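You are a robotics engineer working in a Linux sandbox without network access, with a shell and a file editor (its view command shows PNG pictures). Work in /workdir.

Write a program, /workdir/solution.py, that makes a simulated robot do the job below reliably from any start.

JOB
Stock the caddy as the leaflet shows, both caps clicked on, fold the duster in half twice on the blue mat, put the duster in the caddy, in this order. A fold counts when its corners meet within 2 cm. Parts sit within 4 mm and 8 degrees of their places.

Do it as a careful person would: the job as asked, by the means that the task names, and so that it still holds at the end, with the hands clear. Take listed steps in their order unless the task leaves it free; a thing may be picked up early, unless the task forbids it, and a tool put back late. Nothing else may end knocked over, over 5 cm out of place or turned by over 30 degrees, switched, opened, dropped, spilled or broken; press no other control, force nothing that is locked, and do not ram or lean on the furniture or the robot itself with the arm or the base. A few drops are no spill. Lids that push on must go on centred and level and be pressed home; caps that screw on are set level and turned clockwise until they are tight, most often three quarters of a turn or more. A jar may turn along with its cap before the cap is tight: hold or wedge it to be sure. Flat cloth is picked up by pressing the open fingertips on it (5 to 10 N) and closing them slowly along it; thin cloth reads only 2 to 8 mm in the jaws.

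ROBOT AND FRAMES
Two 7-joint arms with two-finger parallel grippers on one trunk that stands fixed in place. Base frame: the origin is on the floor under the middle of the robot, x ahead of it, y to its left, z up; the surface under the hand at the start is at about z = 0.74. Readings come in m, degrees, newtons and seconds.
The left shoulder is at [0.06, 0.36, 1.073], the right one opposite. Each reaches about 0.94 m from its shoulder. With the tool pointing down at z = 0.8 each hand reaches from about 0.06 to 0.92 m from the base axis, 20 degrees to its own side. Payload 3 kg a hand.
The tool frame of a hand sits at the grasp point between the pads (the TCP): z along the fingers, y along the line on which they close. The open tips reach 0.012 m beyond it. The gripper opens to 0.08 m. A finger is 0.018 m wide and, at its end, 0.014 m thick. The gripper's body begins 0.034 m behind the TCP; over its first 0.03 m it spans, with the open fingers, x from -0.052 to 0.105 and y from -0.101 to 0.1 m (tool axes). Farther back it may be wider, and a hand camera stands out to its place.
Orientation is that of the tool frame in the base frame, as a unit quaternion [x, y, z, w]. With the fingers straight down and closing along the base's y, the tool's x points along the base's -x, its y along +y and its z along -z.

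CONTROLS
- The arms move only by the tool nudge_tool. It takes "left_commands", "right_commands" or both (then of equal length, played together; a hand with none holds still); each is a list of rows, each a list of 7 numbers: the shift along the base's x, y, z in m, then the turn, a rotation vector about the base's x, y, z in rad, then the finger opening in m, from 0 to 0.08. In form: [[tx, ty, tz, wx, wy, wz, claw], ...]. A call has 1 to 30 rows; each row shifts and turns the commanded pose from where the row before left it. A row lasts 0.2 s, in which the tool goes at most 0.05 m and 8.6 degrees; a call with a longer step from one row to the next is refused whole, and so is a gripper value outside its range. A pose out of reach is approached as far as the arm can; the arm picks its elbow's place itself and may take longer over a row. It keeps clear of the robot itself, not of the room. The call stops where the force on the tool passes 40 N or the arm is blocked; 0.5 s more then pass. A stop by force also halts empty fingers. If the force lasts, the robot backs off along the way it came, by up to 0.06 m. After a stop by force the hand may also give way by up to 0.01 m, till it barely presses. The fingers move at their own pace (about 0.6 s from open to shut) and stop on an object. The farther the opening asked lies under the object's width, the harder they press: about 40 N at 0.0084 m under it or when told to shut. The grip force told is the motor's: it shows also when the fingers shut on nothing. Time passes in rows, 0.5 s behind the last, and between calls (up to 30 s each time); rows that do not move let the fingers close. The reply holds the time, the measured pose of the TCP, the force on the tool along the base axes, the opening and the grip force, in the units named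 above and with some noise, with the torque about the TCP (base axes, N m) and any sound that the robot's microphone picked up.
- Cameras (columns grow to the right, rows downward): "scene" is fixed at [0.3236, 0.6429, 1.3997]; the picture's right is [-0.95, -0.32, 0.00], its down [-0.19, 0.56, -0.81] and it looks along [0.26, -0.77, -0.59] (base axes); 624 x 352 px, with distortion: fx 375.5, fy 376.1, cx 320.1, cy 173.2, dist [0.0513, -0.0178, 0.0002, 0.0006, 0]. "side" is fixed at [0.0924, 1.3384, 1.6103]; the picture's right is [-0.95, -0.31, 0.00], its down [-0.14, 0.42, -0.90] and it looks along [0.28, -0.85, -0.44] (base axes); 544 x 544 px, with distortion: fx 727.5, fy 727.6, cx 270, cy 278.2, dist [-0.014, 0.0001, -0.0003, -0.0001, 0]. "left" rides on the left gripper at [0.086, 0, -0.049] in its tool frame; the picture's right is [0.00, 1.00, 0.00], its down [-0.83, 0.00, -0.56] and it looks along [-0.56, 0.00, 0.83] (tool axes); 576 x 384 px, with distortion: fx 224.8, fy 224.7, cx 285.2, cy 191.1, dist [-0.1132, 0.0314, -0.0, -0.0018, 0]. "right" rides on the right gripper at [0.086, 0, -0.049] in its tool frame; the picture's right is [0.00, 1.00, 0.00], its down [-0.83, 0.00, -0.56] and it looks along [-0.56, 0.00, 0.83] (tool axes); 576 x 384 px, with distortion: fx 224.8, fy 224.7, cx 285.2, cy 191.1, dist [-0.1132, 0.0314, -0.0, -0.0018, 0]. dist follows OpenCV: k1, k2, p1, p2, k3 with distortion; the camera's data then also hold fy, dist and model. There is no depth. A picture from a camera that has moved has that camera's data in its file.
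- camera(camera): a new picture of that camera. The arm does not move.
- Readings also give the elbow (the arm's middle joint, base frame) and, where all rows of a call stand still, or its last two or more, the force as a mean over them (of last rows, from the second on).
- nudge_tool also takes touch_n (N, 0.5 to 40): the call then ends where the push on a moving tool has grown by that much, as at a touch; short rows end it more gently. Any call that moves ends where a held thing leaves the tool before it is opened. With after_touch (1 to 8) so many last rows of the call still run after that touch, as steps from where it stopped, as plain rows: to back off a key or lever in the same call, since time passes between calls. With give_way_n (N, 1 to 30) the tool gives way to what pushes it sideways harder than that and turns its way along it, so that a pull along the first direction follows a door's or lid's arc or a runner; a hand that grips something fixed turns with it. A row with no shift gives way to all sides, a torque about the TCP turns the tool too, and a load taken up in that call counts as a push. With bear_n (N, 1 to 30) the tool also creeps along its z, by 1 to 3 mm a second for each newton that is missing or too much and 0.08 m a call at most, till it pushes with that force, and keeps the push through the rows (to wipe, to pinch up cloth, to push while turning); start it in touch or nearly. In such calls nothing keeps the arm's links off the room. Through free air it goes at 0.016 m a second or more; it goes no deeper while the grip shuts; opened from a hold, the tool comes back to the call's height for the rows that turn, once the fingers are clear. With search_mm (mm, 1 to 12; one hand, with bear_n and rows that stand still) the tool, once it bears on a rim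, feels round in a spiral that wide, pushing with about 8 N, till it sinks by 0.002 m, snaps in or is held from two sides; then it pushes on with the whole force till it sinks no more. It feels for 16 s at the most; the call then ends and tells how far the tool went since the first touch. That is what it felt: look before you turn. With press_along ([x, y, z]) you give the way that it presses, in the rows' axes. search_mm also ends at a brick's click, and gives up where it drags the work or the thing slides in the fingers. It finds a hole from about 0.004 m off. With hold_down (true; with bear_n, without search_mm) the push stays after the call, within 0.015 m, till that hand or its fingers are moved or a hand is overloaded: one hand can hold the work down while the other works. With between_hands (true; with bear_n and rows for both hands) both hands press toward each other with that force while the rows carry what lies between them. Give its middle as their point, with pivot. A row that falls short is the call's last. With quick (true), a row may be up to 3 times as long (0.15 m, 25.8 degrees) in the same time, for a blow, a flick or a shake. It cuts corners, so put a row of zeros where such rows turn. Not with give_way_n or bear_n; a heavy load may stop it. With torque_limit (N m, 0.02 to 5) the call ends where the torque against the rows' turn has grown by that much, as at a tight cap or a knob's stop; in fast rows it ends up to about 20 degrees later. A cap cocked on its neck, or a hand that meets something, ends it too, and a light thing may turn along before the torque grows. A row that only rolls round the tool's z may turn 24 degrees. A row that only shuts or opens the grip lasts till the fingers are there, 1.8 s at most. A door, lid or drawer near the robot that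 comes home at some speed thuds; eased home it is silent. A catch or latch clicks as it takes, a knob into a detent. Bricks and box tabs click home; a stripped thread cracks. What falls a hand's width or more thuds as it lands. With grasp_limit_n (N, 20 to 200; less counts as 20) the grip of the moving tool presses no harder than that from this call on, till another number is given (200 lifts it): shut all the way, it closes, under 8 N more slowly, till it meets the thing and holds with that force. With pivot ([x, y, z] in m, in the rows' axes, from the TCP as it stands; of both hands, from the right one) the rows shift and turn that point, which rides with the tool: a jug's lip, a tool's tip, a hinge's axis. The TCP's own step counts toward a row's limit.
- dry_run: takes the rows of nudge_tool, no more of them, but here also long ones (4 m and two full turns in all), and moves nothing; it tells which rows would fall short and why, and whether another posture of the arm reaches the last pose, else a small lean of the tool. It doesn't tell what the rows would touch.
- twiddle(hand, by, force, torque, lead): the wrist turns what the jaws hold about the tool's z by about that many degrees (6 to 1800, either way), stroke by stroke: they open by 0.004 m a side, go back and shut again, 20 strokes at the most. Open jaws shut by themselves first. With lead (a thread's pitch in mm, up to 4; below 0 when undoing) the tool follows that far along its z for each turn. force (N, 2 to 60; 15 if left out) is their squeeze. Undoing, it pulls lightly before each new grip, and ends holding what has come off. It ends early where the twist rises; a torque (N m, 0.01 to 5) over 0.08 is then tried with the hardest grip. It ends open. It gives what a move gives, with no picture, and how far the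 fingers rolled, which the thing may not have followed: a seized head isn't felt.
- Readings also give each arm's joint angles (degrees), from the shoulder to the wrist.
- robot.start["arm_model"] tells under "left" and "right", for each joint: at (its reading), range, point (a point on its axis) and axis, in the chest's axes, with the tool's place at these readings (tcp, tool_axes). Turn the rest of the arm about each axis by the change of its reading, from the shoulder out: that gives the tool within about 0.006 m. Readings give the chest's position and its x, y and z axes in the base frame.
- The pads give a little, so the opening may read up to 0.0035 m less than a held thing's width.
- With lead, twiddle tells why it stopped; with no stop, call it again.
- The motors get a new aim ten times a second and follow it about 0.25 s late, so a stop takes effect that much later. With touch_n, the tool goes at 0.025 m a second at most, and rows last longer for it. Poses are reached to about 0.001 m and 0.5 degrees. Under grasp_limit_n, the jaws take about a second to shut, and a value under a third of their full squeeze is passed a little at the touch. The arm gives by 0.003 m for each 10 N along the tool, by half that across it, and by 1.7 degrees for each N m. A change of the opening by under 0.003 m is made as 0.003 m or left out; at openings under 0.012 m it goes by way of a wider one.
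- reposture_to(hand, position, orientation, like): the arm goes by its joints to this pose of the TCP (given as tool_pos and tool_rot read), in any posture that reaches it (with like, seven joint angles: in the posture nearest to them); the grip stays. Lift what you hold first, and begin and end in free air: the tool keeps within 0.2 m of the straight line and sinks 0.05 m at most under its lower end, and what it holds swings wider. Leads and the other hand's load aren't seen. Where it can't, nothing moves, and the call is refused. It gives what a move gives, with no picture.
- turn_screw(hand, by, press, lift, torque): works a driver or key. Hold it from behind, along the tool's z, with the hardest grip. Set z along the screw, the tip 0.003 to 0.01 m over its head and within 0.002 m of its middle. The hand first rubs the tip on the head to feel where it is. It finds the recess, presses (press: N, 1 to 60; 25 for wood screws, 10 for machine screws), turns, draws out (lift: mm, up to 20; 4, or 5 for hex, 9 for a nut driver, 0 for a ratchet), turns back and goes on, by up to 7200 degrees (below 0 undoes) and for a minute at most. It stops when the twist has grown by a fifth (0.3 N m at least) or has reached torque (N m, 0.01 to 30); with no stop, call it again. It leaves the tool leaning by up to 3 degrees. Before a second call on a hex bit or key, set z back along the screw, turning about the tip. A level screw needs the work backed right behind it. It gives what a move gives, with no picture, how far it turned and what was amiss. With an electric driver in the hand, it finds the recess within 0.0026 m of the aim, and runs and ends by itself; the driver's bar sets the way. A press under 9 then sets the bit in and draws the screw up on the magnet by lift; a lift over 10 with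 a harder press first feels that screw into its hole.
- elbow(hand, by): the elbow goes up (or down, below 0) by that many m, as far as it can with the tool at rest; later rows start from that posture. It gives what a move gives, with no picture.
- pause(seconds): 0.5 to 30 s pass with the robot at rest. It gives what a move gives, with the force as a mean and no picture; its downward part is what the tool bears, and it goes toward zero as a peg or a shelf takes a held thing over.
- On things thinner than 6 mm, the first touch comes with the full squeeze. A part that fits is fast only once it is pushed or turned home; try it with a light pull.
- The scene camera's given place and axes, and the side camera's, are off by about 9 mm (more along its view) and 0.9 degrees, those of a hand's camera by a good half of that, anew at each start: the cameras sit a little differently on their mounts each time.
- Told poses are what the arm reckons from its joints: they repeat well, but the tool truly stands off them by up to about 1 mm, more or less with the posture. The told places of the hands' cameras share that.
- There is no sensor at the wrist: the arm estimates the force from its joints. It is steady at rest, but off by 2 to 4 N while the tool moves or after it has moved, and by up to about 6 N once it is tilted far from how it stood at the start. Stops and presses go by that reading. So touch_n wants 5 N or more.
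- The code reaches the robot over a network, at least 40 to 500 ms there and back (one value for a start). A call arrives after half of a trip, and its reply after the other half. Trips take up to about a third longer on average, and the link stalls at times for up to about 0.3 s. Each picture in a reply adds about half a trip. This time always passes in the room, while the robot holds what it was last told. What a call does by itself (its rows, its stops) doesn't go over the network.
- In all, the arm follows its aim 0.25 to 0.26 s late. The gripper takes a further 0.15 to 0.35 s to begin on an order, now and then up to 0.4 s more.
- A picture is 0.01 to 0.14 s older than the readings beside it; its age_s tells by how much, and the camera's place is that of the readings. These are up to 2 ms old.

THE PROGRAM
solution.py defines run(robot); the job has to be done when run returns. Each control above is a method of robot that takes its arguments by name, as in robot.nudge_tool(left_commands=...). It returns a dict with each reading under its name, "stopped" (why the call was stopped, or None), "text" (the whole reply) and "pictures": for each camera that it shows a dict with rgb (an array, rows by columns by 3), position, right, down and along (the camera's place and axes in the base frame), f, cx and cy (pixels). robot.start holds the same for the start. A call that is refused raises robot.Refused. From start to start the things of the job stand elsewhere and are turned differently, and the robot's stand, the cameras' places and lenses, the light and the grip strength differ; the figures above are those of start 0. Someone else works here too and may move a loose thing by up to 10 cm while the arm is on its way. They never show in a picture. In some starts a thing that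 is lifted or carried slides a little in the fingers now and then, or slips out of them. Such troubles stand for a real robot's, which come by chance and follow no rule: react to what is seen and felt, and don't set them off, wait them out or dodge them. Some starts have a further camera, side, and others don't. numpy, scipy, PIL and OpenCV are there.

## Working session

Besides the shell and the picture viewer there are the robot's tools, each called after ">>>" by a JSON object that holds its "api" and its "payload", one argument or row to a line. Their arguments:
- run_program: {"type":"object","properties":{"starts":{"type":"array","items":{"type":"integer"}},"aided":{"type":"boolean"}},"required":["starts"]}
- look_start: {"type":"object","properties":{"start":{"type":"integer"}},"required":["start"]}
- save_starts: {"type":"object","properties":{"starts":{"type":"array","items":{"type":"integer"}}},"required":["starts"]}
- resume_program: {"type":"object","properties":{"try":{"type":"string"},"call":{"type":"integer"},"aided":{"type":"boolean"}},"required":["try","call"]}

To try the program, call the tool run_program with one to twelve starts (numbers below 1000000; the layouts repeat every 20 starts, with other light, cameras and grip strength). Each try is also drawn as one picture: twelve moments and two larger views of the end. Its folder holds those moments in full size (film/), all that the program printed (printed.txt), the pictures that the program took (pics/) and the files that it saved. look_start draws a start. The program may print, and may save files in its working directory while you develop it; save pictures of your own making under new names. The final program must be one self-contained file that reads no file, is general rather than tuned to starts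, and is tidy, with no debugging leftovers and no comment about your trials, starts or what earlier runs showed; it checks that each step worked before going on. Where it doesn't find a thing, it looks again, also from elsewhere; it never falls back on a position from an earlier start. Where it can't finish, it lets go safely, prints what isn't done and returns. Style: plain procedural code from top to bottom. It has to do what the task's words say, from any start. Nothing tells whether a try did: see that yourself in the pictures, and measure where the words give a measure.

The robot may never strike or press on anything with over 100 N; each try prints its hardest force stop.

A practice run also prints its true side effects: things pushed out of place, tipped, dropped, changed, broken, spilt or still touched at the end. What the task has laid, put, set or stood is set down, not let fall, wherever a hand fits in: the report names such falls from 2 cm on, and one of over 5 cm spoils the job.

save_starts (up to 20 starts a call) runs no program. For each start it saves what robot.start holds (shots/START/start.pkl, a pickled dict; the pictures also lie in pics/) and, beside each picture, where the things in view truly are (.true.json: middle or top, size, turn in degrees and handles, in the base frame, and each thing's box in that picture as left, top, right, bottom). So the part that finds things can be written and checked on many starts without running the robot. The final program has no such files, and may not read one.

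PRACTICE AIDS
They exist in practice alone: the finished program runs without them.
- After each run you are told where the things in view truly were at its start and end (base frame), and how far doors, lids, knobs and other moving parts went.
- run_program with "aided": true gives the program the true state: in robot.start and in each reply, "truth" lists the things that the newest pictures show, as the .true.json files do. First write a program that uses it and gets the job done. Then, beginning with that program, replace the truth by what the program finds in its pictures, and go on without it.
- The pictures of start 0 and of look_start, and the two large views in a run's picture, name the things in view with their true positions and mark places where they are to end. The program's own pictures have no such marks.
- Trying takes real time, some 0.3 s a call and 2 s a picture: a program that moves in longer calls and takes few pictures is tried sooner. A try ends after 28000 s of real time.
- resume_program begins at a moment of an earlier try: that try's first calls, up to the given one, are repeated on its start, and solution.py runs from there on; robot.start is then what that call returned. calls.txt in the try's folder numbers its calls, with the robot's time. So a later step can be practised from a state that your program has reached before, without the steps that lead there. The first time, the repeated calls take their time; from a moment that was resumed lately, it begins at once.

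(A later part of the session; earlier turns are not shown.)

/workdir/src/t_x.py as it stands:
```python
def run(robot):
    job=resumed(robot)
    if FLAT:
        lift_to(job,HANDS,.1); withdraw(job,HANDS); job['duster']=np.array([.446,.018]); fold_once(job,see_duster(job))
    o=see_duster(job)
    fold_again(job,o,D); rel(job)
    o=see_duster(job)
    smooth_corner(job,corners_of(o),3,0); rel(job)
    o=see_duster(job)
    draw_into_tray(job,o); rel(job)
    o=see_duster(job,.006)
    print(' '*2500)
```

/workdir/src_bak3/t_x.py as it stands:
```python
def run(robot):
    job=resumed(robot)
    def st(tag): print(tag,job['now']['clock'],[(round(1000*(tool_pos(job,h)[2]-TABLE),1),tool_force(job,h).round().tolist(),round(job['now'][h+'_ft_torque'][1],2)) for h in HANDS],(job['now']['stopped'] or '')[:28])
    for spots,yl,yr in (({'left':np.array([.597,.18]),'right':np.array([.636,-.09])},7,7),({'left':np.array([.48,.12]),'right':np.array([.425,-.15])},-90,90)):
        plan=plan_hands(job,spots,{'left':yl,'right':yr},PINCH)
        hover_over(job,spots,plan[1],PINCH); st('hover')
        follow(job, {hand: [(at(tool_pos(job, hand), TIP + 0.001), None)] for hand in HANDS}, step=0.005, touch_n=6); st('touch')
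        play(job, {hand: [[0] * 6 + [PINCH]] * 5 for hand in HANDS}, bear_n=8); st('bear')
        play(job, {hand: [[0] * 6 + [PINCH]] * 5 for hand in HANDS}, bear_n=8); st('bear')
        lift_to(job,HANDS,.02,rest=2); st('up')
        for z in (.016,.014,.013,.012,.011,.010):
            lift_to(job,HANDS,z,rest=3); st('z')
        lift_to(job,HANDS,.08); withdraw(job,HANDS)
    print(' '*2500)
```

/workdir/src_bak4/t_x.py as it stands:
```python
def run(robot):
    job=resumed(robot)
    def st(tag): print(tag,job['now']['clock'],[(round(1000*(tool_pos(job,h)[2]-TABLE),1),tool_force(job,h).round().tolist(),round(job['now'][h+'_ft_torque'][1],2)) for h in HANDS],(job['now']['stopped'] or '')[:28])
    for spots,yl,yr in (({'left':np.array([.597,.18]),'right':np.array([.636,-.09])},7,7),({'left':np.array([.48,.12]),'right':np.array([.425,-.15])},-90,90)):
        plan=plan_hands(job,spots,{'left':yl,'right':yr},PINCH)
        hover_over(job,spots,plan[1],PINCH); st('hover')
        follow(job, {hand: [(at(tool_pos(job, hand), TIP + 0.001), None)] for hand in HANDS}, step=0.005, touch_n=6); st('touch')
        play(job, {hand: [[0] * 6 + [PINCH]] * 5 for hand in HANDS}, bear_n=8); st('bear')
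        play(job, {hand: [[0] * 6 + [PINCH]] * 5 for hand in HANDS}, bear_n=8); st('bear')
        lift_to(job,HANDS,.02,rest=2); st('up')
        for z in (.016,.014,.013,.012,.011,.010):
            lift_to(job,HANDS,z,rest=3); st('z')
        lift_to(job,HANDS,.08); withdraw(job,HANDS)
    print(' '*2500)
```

View /workdir/v/a.png

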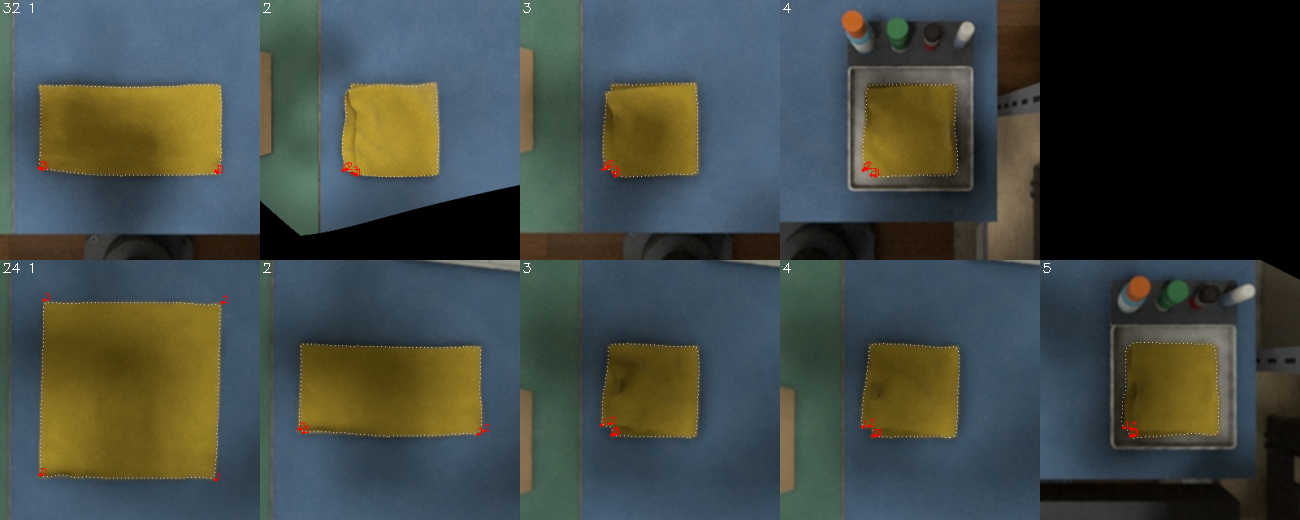

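```bash
cd /workdir && cat > f1.py <<'E'
import sys,glob,re,numpy as np
b=lambda v:np.degrees(np.arctan2(v[1],v[0])); R=[]
for pre in sys.argv[1:]:
  for d in sorted(glob.glob('runs/'+pre+'*')):
    S=[]
    for l in open(d+'/printed.txt'):
        if l.startswith('SEE'):
            C=np.array([list(map(int,m.split())) for m in re.findall(r'\((-?\d+ -?\d+ -?\d+)\)',l)],float)
            if not len(C): continue
            Q=np.array(re.findall(r'-?\d+',l.split('Q')[1])[:8],float).reshape(4,2); S.append((C,Q,l.split()[1],float(l.split()[3])))
    for (C0,Q0,_,o0),(C,Q,n,o) in zip(S,S[1:]):
        sd=np.linalg.norm(np.roll(Q,-1,0)-Q,axis=1)
        if o0>.92 and .45<o<.58 and sd[1]>260:
            near=np.argsort(C0[:,0])[:2]; far=np.argsort(C0[:,0])[2:]
            BR,BL=near[np.argsort(C0[near,1])]; AR,AL=far[np.argsort(C0[far,1])]
            ac,al=Q0[2:].sum(0)-Q0[:2].sum(0),Q0[1:3].sum(0)-Q0[::3].sum(0)
            L,Rr=C[BL]-C[AL],C[BR]-C[AR]; u=(Q[2]-Q[1])/sd[1]; m=(Q[1]+Q[2])/2
            A=((C[AL]+C[AR])[:2]/2-m)@u; B=((C[BL]+C[BR])[:2]/2-m)@u
            print(d[5:].replace('start',''),n,'BR idx',BR,BL,'rot %.1f shear %.1f'%(b(ac)-90,b(al)+90-b(ac)),'s %.1f A %.1f B %.1f'%((L[1]+Rr[1])/2,A,B),'x',int(L[0]),int(Rr[0]),'sides',sd.round().astype(int))
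E
python f1.py 03[1-9] 04 05 06
```

```text
031_21 15 BR idx 0 1 rot 2.1 shear 0.1 s -1.0 A 0.9 B -0.0 x -7 -9 sides [138 272 134 277]
031_21 22 BR idx 1 0 rot 2.2 shear -1.3 s 7.5 A -3.6 B 3.9 x -4 -4 sides [136 272 137 279]
031_32 6 BR idx 0 3 rot -0.9 shear 2.1 s -8.0 A 7.9 B -0.0 x -22 -3 sides [135 278 139 280]
031_32 15 BR idx 3 2 rot -3.1 shear -2.7 s 1.5 A 0.3 B 1.8 x -7 13 sides [132 274 140 274]
031_36 7 BR idx 1 0 rot 1.6 shear -2.9 s 8.0 A -4.4 B 4.0 x -11 -29 sides [132 273 137 279]
031_36 17 BR idx 2 1 rot -0.9 shear 0.8 s -2.0 A 6.0 B 4.0 x -7 2 sides [136 276 134 275]
031_37 10 BR idx 0 1 rot 0.7 shear -0.8 s -0.5 A 3.5 B 3.0 x -6 -5 sides [133 272 141 277]
031_37 22 BR idx 3 2 rot 5.2 shear -0.8 s 5.5 A -2.7 B 2.7 x -18 -1 sides [132 271 138 282]
031_62 6 BR idx 2 3 rot -4.4 shear 1.7 s -3.5 A 2.1 B -1.5 x -7 -9 sides [136 275 137 282]
031_62 25 BR idx 0 3 rot 0.9 shear 0.6 s -10.5 A 10.0 B -0.5 x -9 -19 sides [137 276 140 278]
035_36 2 BR idx 1 0 rot 1.7 shear -3.1 s 6.0 A -2.5 B 3.5 x -7 -7 sides [132 271 139 277]
036_32 2 BR idx 0 3 rot -1.1 shear 2.2 s -3.0 A 5.5 B 2.5 x -2 -3 sides [137 277 136 278]
050_32 2 BR idx 0 3 rot -1.0 shear 2.3 s -1.5 A 3.5 B 2.0 x 3 -4 sides [136 276 137 276]
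051_36 2 BR idx 1 0 rot 1.7 shear -3.0 s 15.0 A -4.4 B 10.7 x 15 -3 sides [138 274 134 288]
052_33 5 BR idx 0 3 rot 0.2 shear 0.2 s -0.5 A 2.0 B 1.5 x -2 -5 sides [137 272 139 278]
052_34 5 BR idx 1 0 rot -3.0 shear -0.7 s 5.5 A -1.6 B 3.9 x 2 1 sides [136 275 139 275]
052_82 6 BR idx 1 0 rot -2.5 shear -2.1 s 5.5 A -1.5 B 4.0 x -4 -1 sides [134 274 141 279]
052_82 14 BR idx 0 1 rot 4.1 shear 1.4 s -7.0 A 9.7 B 2.9 x -2 -10 sides [137 272 137 278]
057_24 6 BR idx 1 0 rot -0.2 shear -1.4 s 7.0 A -6.0 B 1.0 x 6 -7 sides [138 273 135 282]
057_25 12 BR idx 1 2 rot -3.4 shear -0.3 s 2.0 A -2.1 B -0.0 x -6 2 sides [136 279 138 277]
057_38 5 BR idx 1 0 rot 0.0 shear 0.0 s 1.0 A -0.5 B 0.5 x -2 1 sides [138 273 138 275]
057_41 5 BR idx 3 0 rot 4.9 shear -0.3 s 8.5 A -0.2 B 8.1 x 16 -7 sides [137 275 136 279]
057_51 6 BR idx 2 3 rot -1.7 shear 0.5 s -1.5 A 0.9 B -0.6 x -5 -3 sides [133 273 140 279]
057_56 6 BR idx 2 3 rot 2.8 shear 0.9 s -8.0 A 4.5 B -3.5 x -7 -5 sides [136 273 135 282]
057_57 7 BR idx 3 0 rot 4.8 shear -0.2 s 19.0 A -10.1 B 8.8 x 22 -9 sides [132 273 142 289]
057_57 18 BR idx 2 1 rot 3.6 shear 1.5 s -2.5 A 2.9 B 0.4 x 1 -9 sides [141 273 135 278]
057_90 5 BR idx 3 0 rot -0.3 shear 0.2 s 1.5 A -2.9 B -1.5 x -3 -3 sides [136 275 139 276]
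060_24 2 BR idx 1 0 rot -0.3 shear -1.3 s 7.0 A -7.4 B -0.4 x 5 -5 sides [137 274 135 281]
```

```bash
cd /workdir && ls && wc -l src/*.py && cat b.sh mk.py ed.py
```

```text
__pycache__
b.sh
cm.py
dev.py
ed.py
f1.py
fs.py
l.sh
ll.sh
mk.py
mont.py
pics
pm.py
prof.py
pt.py
rs.py
runs
shots
sm.py
solution.py
src
src_bak1
src_bak2
src_bak3
src_bak4
start0
t1.py
t2.py
t3.py
t4.py
t5.py
t6.py
t7.py
t8.py
t9.py
v
  138 src/a_motion.py
  182 src/b_vision.py
  278 src/c_things.py
  383 src/d_stock.py
  439 src/e_cloth.py
  113 src/f_fold.py
   11 src/t_all.py
    8 src/t_cloth.py
   97 src/t_common.py
   12 src/t_elbow.py
    9 src/t_fold.py
    7 src/t_points.py
   10 src/t_stock.py
   12 src/t_x.py
   14 src/t_y.py
 1713 total
cd /workdir; cat src/[a-s]_*.py src/t_points.py src/t_common.py src/t_$1.py > solution.py; python -m py_compile solution.py
# mk.py 'python lines' : builds solution.py with these globals in front of src/t_x.py
import sys,subprocess
open('src/t_y.py','w').write('\n'+sys.argv[1]+'\n'+open('src/t_x.py').read()); subprocess.run('sh b.sh y',shell=True)
def sub(f,a,b):
    f='/workdir/src/'+{'a':'a_motion','b':'b_vision','c':'c_things','d':'d_stock','e':'e_cloth','f':'f_fold','g':'g_run','t':'t_common'}.get(f,f)+'.py'
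    s=open(f).read(); assert s.count(a)==1,(f,a,s.count(a)); open(f,'w').write(s.replace(a,b))
def fun(f,name,new):
    """replace top-level function `name` by new text"""
    import re
    f='/workdir/src/'+{'a':'a_motion','b':'b_vision','c':'c_things','d':'d_stock','e':'e_cloth','f':'f_fold','g':'g_run','t':'t_common'}.get(f,f)+'.py'
    s=open(f).read(); a=s.index('def '+name+'(' if s.startswith('def '+name+'(') else '\ndef '+name+'(')+1
    m=re.search(r'\n+(?=[^\s])',s[a:]); b=a+m.start() if m else len(s)
    new=new.strip('\n')
    s=s[:a]+new+(s[b:] or '\n') if new else s[:a]+s[b:].lstrip('\n')
    open(f,'w').write(s)
```

```bash
cd /workdir && cat src/a_motion.py src/b_vision.py
```

```text
"""Stocks the cleaning caddy, spreads and folds the duster and lays it in the caddy."""
import cv2
import numpy as np
from scipy import ndimage
from scipy.optimize import least_squares
from scipy.spatial.transform import Rotation

TABLE = 0.74
UP = np.array([0.0, 0.0, 1.0])
DOWN = Rotation.from_quat([0, 1, 0, 0])
OPEN = 0.08
TIP = 0.012                      # from the TCP to the fingertips
HANDS = ("left", "right")
SHOULDERS = {"left": np.array([0.06, 0.36, 1.073]), "right": np.array([0.06, -0.36, 1.073])}


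# ---------------------------------------------------------------- moving the hands

def at(xy, height):
    """The point that lies so high above the table."""
    return np.array([xy[0], xy[1], TABLE + height])


def unit(v):
    return np.asarray(v, float) / max(np.linalg.norm(v), 1e-9)


def heading(degrees):
    return np.array([np.cos(np.radians(degrees)), np.sin(np.radians(degrees))])


def bearing(v):
    return np.degrees(np.arctan2(v[1], v[0]))


def wrap(degrees, period=360):
    return (degrees + period / 2) % period - period / 2


def facing(yaw, lean=0.0, roll=0.0):
    """Fingers down and the camera looking toward yaw; lean swings the fingertips that way."""
    return Rotation.from_euler("ZYX", [yaw, -lean, roll], degrees=True) * DOWN


def tool_pos(job, hand):
    return np.array(job["now"][hand + "_tool_pos"])


def tool_rot(job, hand):
    return Rotation.from_quat(job["now"][hand + "_tool_rot"])


def tool_angles(job, hand):
    """The yaw, lean and roll that facing() takes."""
    yaw, pitch, roll = (tool_rot(job, hand) * DOWN.inv()).as_euler("ZYX", degrees=True)
    middle = middle_yaw(hand, tool_pos(job, hand))
    return np.array([middle + wrap(yaw - middle), -pitch, roll])


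def middle_yaw(hand, place):
    """The yaw at which the last joint is in the middle of its range."""
    return bearing(place[:2] - SHOULDERS[hand][:2]) + (45 if hand == "right" else -45)


def jaw_width(job, hand):
    return job["now"][hand + "_gripper_width"]


def tool_force(job, hand):
    return np.array(job["now"][hand + "_wrist_force"])


def play(job, rows, **options):
    """Plays rows ({hand: rows}) in as many calls as it takes; returns why they stopped, or None."""
    count = len(next(iter(rows.values())))
    for first in range(0, count, 30):
        commands = {hand + "_commands": [[float(v) for v in row] for row in own[first:first + 30]]
                    for hand, own in rows.items()}
        job["now"] = job["robot"].nudge_tool(**commands, **options)
        for hand in rows:
            job["claw"][hand] = commands[hand + "_commands"][-1][6]
        job["heard"] += str(job["now"].get("heard", ""))
        if job["now"]["stopped"]:
            return job["now"]["stopped"]
    return None


def follow(job, paths, step=0.04, claw=None, rest=0, **options):
    """Leads the hands together through their waypoints, {hand: [(place, angles or None), ...]}."""
    rows = {hand: [] for hand in paths}
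    place = {hand: tool_pos(job, hand) for hand in paths}
    angles = {hand: tool_angles(job, hand) for hand in paths}
    opening = {hand: job["claw"][hand] if claw is None else claw for hand in paths}
    for leg in zip(*paths.values()):
        shift, turn = {}, {}
        for hand, (goal, goal_angles) in zip(paths, leg):
            shift[hand] = goal - place[hand]
            turn[hand] = np.zeros(3)
            if goal_angles is not None:
                turn[hand] = np.append(goal_angles, [0, 0])[:3] - angles[hand]
        count = int(max(max(np.linalg.norm(shift[h]) / step, np.abs(turn[h]).sum() / 8.2) for h in paths)) + 1
        for hand in paths:
            for _ in range(count):
                before = facing(*angles[hand])
                angles[hand] = angles[hand] + turn[hand] / count
                swing = (facing(*angles[hand]) * before.inv()).as_rotvec()
                rows[hand].append([*shift[hand] / count, *swing, opening[hand]])
            place[hand] = place[hand] + shift[hand]
    for hand in paths:
        rows[hand] += [[0] * 6 + [opening[hand]]] * rest
    return play(job, rows, **options)


def move(job, hand, place, angles=None, **options):
    return follow(job, {hand: [(np.asarray(place, float), angles)]}, **options)


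def shift(job, hand, by, **options):
    return move(job, hand, tool_pos(job, hand) + by, **options)


def set_claw(job, hands, opening, rows=2, **options):
    return play(job, {hand: [[0] * 6 + [opening]] * rows for hand in hands}, **options)


def tuck_elbow(job, hand):
    """Brings the elbow back where it has swung to a side; the tool stays."""
    outward = 1 if hand == "right" else -1
    joints = np.array(job["now"][hand + "_joint angles"], float)
    if -28 < outward * joints[2] < 9:
        return None
    joints[[0, 2]] += (joints[2] + 12 * outward) * np.array([1, -1])
    try:
        job["now"] = job["robot"].reposture_to(hand=hand, position=tool_pos(job, hand).tolist(),
                                               orientation=tool_rot(job, hand).as_quat().tolist(), like=joints.tolist())
    except job["robot"].Refused:
        return None
    return job["now"]["stopped"]


# ---------------------------------------------------------------- pictures

CAMERA_PLACE = np.array([0.086, 0.0, -0.0487])   # of a hand's camera, in the tool frame
CAMERA_TURN = Rotation.from_euler("ZYX", [90, 0, -34.23], degrees=True)

# log(red / green) and log(blue / green) of each colour, and how far each may stray
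TINTS = {
    "blue": (-0.25, 0.20, 0.08, 0.08), "grey": (0.02, -0.05, 0.10, 0.12),
    "teal": (-0.48, 0.08, 0.17, 0.09), "lilac": (-0.14, 0.19, 0.06, 0.09),
    "green": (-0.70, -0.43, 0.27, 0.18), "red": (1.05, 0.08, 0.45, 0.22),
    "orange": (0.68, -0.90, 0.22, 0.40),
}


def make_view(job, camera, picture):
    """A picture with its camera's place and its colours balanced on the blue mat."""
    rgb = picture["rgb"].astype(np.float32)
    logs = np.log(cv2.GaussianBlur(rgb, (0, 0), 1.0) + 4)
    tint = logs[..., ::2] - logs[..., 1:2]
    light = logs.mean(axis=2)
    bluish = (tint[..., 0] < -0.12) & (tint[..., 1] > 0.08)
    if bluish.mean() > 0.04:
        job["balance"][camera] = (np.median(tint[bluish], axis=0) - TINTS["blue"][:2], np.median(light[bluish]))
    cast, mat_light = job["balance"].get(camera, (0.0, np.median(light)))
    tint = (tint - cast).astype(np.float32)
    light = light - mat_light
    masks = {name: 1 / (1 + (((tint[..., 0] - a) / da) ** 2 + ((tint[..., 1] - b) / db) ** 2) ** 2)
             for name, (a, b, da, db) in TINTS.items()}
    masks["white"] = masks["grey"] * np.clip((light + 0.45) / 0.4, 0, 1)
    masks["dark"] = masks["grey"] * np.clip(-light / 0.25, 0, 1)
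    masks["yellow"] = (np.clip((-0.3 - tint[..., 1]) / 0.2, 0, 1) * (tint[..., 0] > -0.05)
                       * (tint[..., 0] < 0.05 - 0.3 * tint[..., 1]))
    masks["black"] = np.clip((-0.35 - light) / 0.3, 0, 1) * (np.abs(tint - (0.1, -0.05)).max(axis=2) < 0.22)
    masks["edge"] = cv2.GaussianBlur(np.minimum(ndimage.gaussian_gradient_magnitude(light, 1.0) / 0.03, 1), (0, 0), 1.5)
    told = {"place": np.array(picture["position"], float),
            "axes": np.array([picture["right"], picture["down"], picture["along"]], float)}
    lens = np.array([[picture["f"], 0, picture["cx"]], [0, picture.get("fy", picture["f"]), picture["cy"]], [0, 0, 1]])
    view = {"told": told, "lens": lens, "dist": np.array(picture.get("dist", np.zeros(5)), float),
            "smooth": cv2.GaussianBlur(rgb, (0, 0), 0.7), "tint": tint, "light": light, "masks": masks}
    view = mounted(view, job["mount"][camera])
    masks["seen"] = clear_of_fingers(job, camera, view)
    return view


def mounted(view, mount):
    """The view with its camera shifted (mm) and turned (degrees) on its mount."""
    told = view["told"]
    return {**view, "place": told["place"] + mount[:3] / 1000 @ told["axes"],
            "axes": Rotation.from_rotvec(mount[3:], degrees=True).as_matrix() @ told["axes"]}


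def clear_of_fingers(job, hand, view):
    """1 where the hand's own fingers are not in its camera's way."""
    clear = np.ones(view["light"].shape, np.float32)
    half = jaw_width(job, hand) / 2
    for side in (-1, 1):
        finger = [(x, side * (half + y), z) for x in (-0.011, 0.011)
                  for y, z in ((-0.001, 0.014), (0.016, 0.014), (0.03, -0.04), (-0.001, -0.04))]
        outline = project(view, tool_pos(job, hand) + tool_rot(job, hand).apply(finger))
        cv2.fillConvexPoly(clear, cv2.convexHull(outline.astype(np.int32)), 0)
    return clear


def look(job, hand):
    """A new view of the hand's camera, whose place also tells where the tool has come to rest."""
    picture = job["robot"].camera(camera=hand)["pictures"][hand]
    turn = Rotation.from_matrix(np.array([picture["right"], picture["down"], picture["along"]], float).T) * CAMERA_TURN.inv()
    job["now"] = {**job["now"], hand + "_tool_pos": picture["position"] - turn.apply(CAMERA_PLACE), hand + "_tool_rot": turn.as_quat()}
    return make_view(job, hand, picture)


def project(view, points):
    """The pixels of points; those behind or far beside the camera land outside the picture."""
    local = (points - view["place"]) @ view["axes"].T
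    depth = np.maximum(local[..., 2], 1e-4)
    x, y = np.clip(local[..., 0] / depth, -3, 3), np.clip(local[..., 1] / depth, -3, 3)
    k1, k2, p1, p2, k3 = view["dist"]
    rr = x * x + y * y
    gain = 1 + rr * (k1 + rr * (k2 + rr * k3))
    lens = view["lens"]
    return np.stack([lens[0, 0] * (x * gain + 2 * p1 * x * y + p2 * (rr + 2 * x * x)) + lens[0, 2],
                     lens[1, 1] * (y * gain + 2 * p2 * x * y + p1 * (rr + 2 * y * y)) + lens[1, 2]], axis=-1)


def sample(image, pixels):
    """The image's values at a two-dimensional array of pixels, 0 outside it."""
    pixels = pixels.astype(np.float32)
    return np.concatenate([cv2.remap(image, pixels[i:i + 30000], None, cv2.INTER_LINEAR)
                           for i in range(0, len(pixels), 30000)])


def placed(points, poses):
    """Points of a thing (heights from the table) at each of its poses (x, y, yaw)."""
    points, poses = np.asarray(points, float), np.asarray(poses, float)[..., None, :]
    cos, sin = np.cos(np.radians(poses[..., 2])), np.sin(np.radians(poses[..., 2]))
    x = poses[..., 0] + cos * points[:, 0] - sin * points[:, 1]
    y = poses[..., 1] + sin * points[:, 0] + cos * points[:, 1]
    return np.stack([x, y, np.broadcast_to(TABLE + points[:, 2], x.shape)], axis=-1)


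def grid(*ranges):
    return np.stack(np.meshgrid(*ranges, indexing="ij"), axis=-1).reshape(-1, len(ranges)).astype(float)


def colour_match(view, pattern):
    """How well a pattern, [(colour, points for each pose), ...], shows at each pose, and how much is in sight."""
    match, sight = 1.0, 1.0
    for colour, points in pattern:
        pixels = project(view, points)
        seen = sample(view["masks"]["seen"], pixels)
        shown = (sample(view["masks"][colour.removeprefix("not ")], pixels) * seen).sum(axis=1) / (seen.sum(axis=1) + 1e-3)
        if colour.startswith("not "):
            match = match * (1 - shown)
        else:
            match, sight = match * shown, np.minimum(sight, seen.mean(axis=1))
    return match ** (2 / len(pattern)), sight


def best_pose(rate, middle, span, step, rounds=3):
    """The best rated pose on a grid that is refined round by round, and its rating."""
    middle, span, step = (np.array(v, float) for v in (middle, span, step))
    for _ in range(rounds):
        poses = middle + grid(*[s * np.arange(-round(w / s), round(w / s) + 1) for w, s in zip(span, step)])
        rating = rate(poses)
        near_best = (rating >= 0.99 * rating.max()) & np.all(np.abs(poses - poses[rating.argmax()]) <= 3 * step, axis=1)
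        middle, span, step = poses[near_best].mean(axis=0), np.minimum(span, 1.2 * step), 0.4 * step
    return middle, rating.max()


def find_pattern(views, pattern, middle, span, step, rounds=3):
    def rate(poses):
        posed = [(colour, placed(points, poses)) for colour, points in pattern]
        match, sight = np.array([colour_match(view, posed) for view in views]).transpose(1, 0, 2)
        return (match * sight).sum(axis=0) / np.maximum(sight.sum(axis=0), 0.5)
    return best_pose(rate, middle, span, step, rounds)


def nearby_edges(view, points, tangents, visible, reach):
    """For each point of an outline the picture's edge next to it: its pixel, normal and weight."""
    pixels = project(view, points)
    along = project(view, points + 1e-4 * tangents) - pixels
    along /= np.linalg.norm(along, axis=1, keepdims=True) + 1e-12
    normals = along[:, ::-1] * (1, -1)
    steps = np.arange(-reach - 1, reach + 1.01, 0.25)
    lines = pixels[:, None] + steps[:, None] * normals[:, None]
    colours = sum(sample(view["smooth"], lines + k * along[:, None]) for k in (-1.5, 0, 1.5)) / 3
    slope = ndimage.gaussian_filter1d(colours, 2.0, axis=1, order=1, mode="nearest") * 4
    grey = slope.mean(axis=2, keepdims=True)
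    strength = np.sqrt(grey[..., 0] ** 2 + 4 * ((slope - grey) ** 2).sum(axis=2))
    peaks = (strength >= np.roll(strength, 1, 1)) & (strength >= np.roll(strength, -1, 1)) & (np.abs(steps) <= reach)
    best = (strength * peaks * np.exp(-0.5 * (steps / reach) ** 2)).argmax(axis=1).clip(1, len(steps) - 2)
    before, top, after = (strength[np.arange(len(best)), best + k] for k in (-1, 0, 1))
    offset = steps[best] + 0.125 * np.clip((after - before) / np.maximum(2 * top - before - after, 1e-6), -1, 1)
    height, width = view["light"].shape
    inside = np.all((lines[:, [0, -1]] > 2) & (lines[:, [0, -1]] < (width - 3, height - 3)), axis=(1, 2))
    weights = np.clip((top - 1.0) / 3, 0, 1) * peaks.any(axis=1) * inside * visible
    return pixels + offset[:, None] * normals, normals, weights, inside * visible


def fit_outlines(outlines, start, spread, reaches=(5, 3, 2)):
    """Fits values so that outlines(values), [(view, points, tangents, visible), ...], lie on edges.

    Returns the values and the share of the outlines in sight that found an edge."""
    values = start = np.array(start, float)

    def misses(trial):
        return np.concatenate([((project(view, points) - pixels) * normals).sum(axis=1)
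                               for (view, points, _, _), (pixels, normals, _, _) in zip(outlines(trial), edges)])

    def costs(scaled):
        miss = misses(start + scaled * spread)
        soft = reach / 4
        return np.append(weights * np.sign(miss) * soft * np.sqrt(np.log1p((miss / soft) ** 2)), 0.5 * scaled)

    for reach in reaches:
        edges = [nearby_edges(*outline, reach) for outline in outlines(values)]
        weights = np.concatenate([edge[2] for edge in edges])
        values = start + spread * least_squares(costs, (values - start) / spread, method="lm", max_nfev=150).x
    in_sight = sum(edge[3].sum() for edge in edges)
    return values, ((np.abs(misses(values)) < 1.0) & (weights > 0.1)).sum() / max(in_sight, 20)
```

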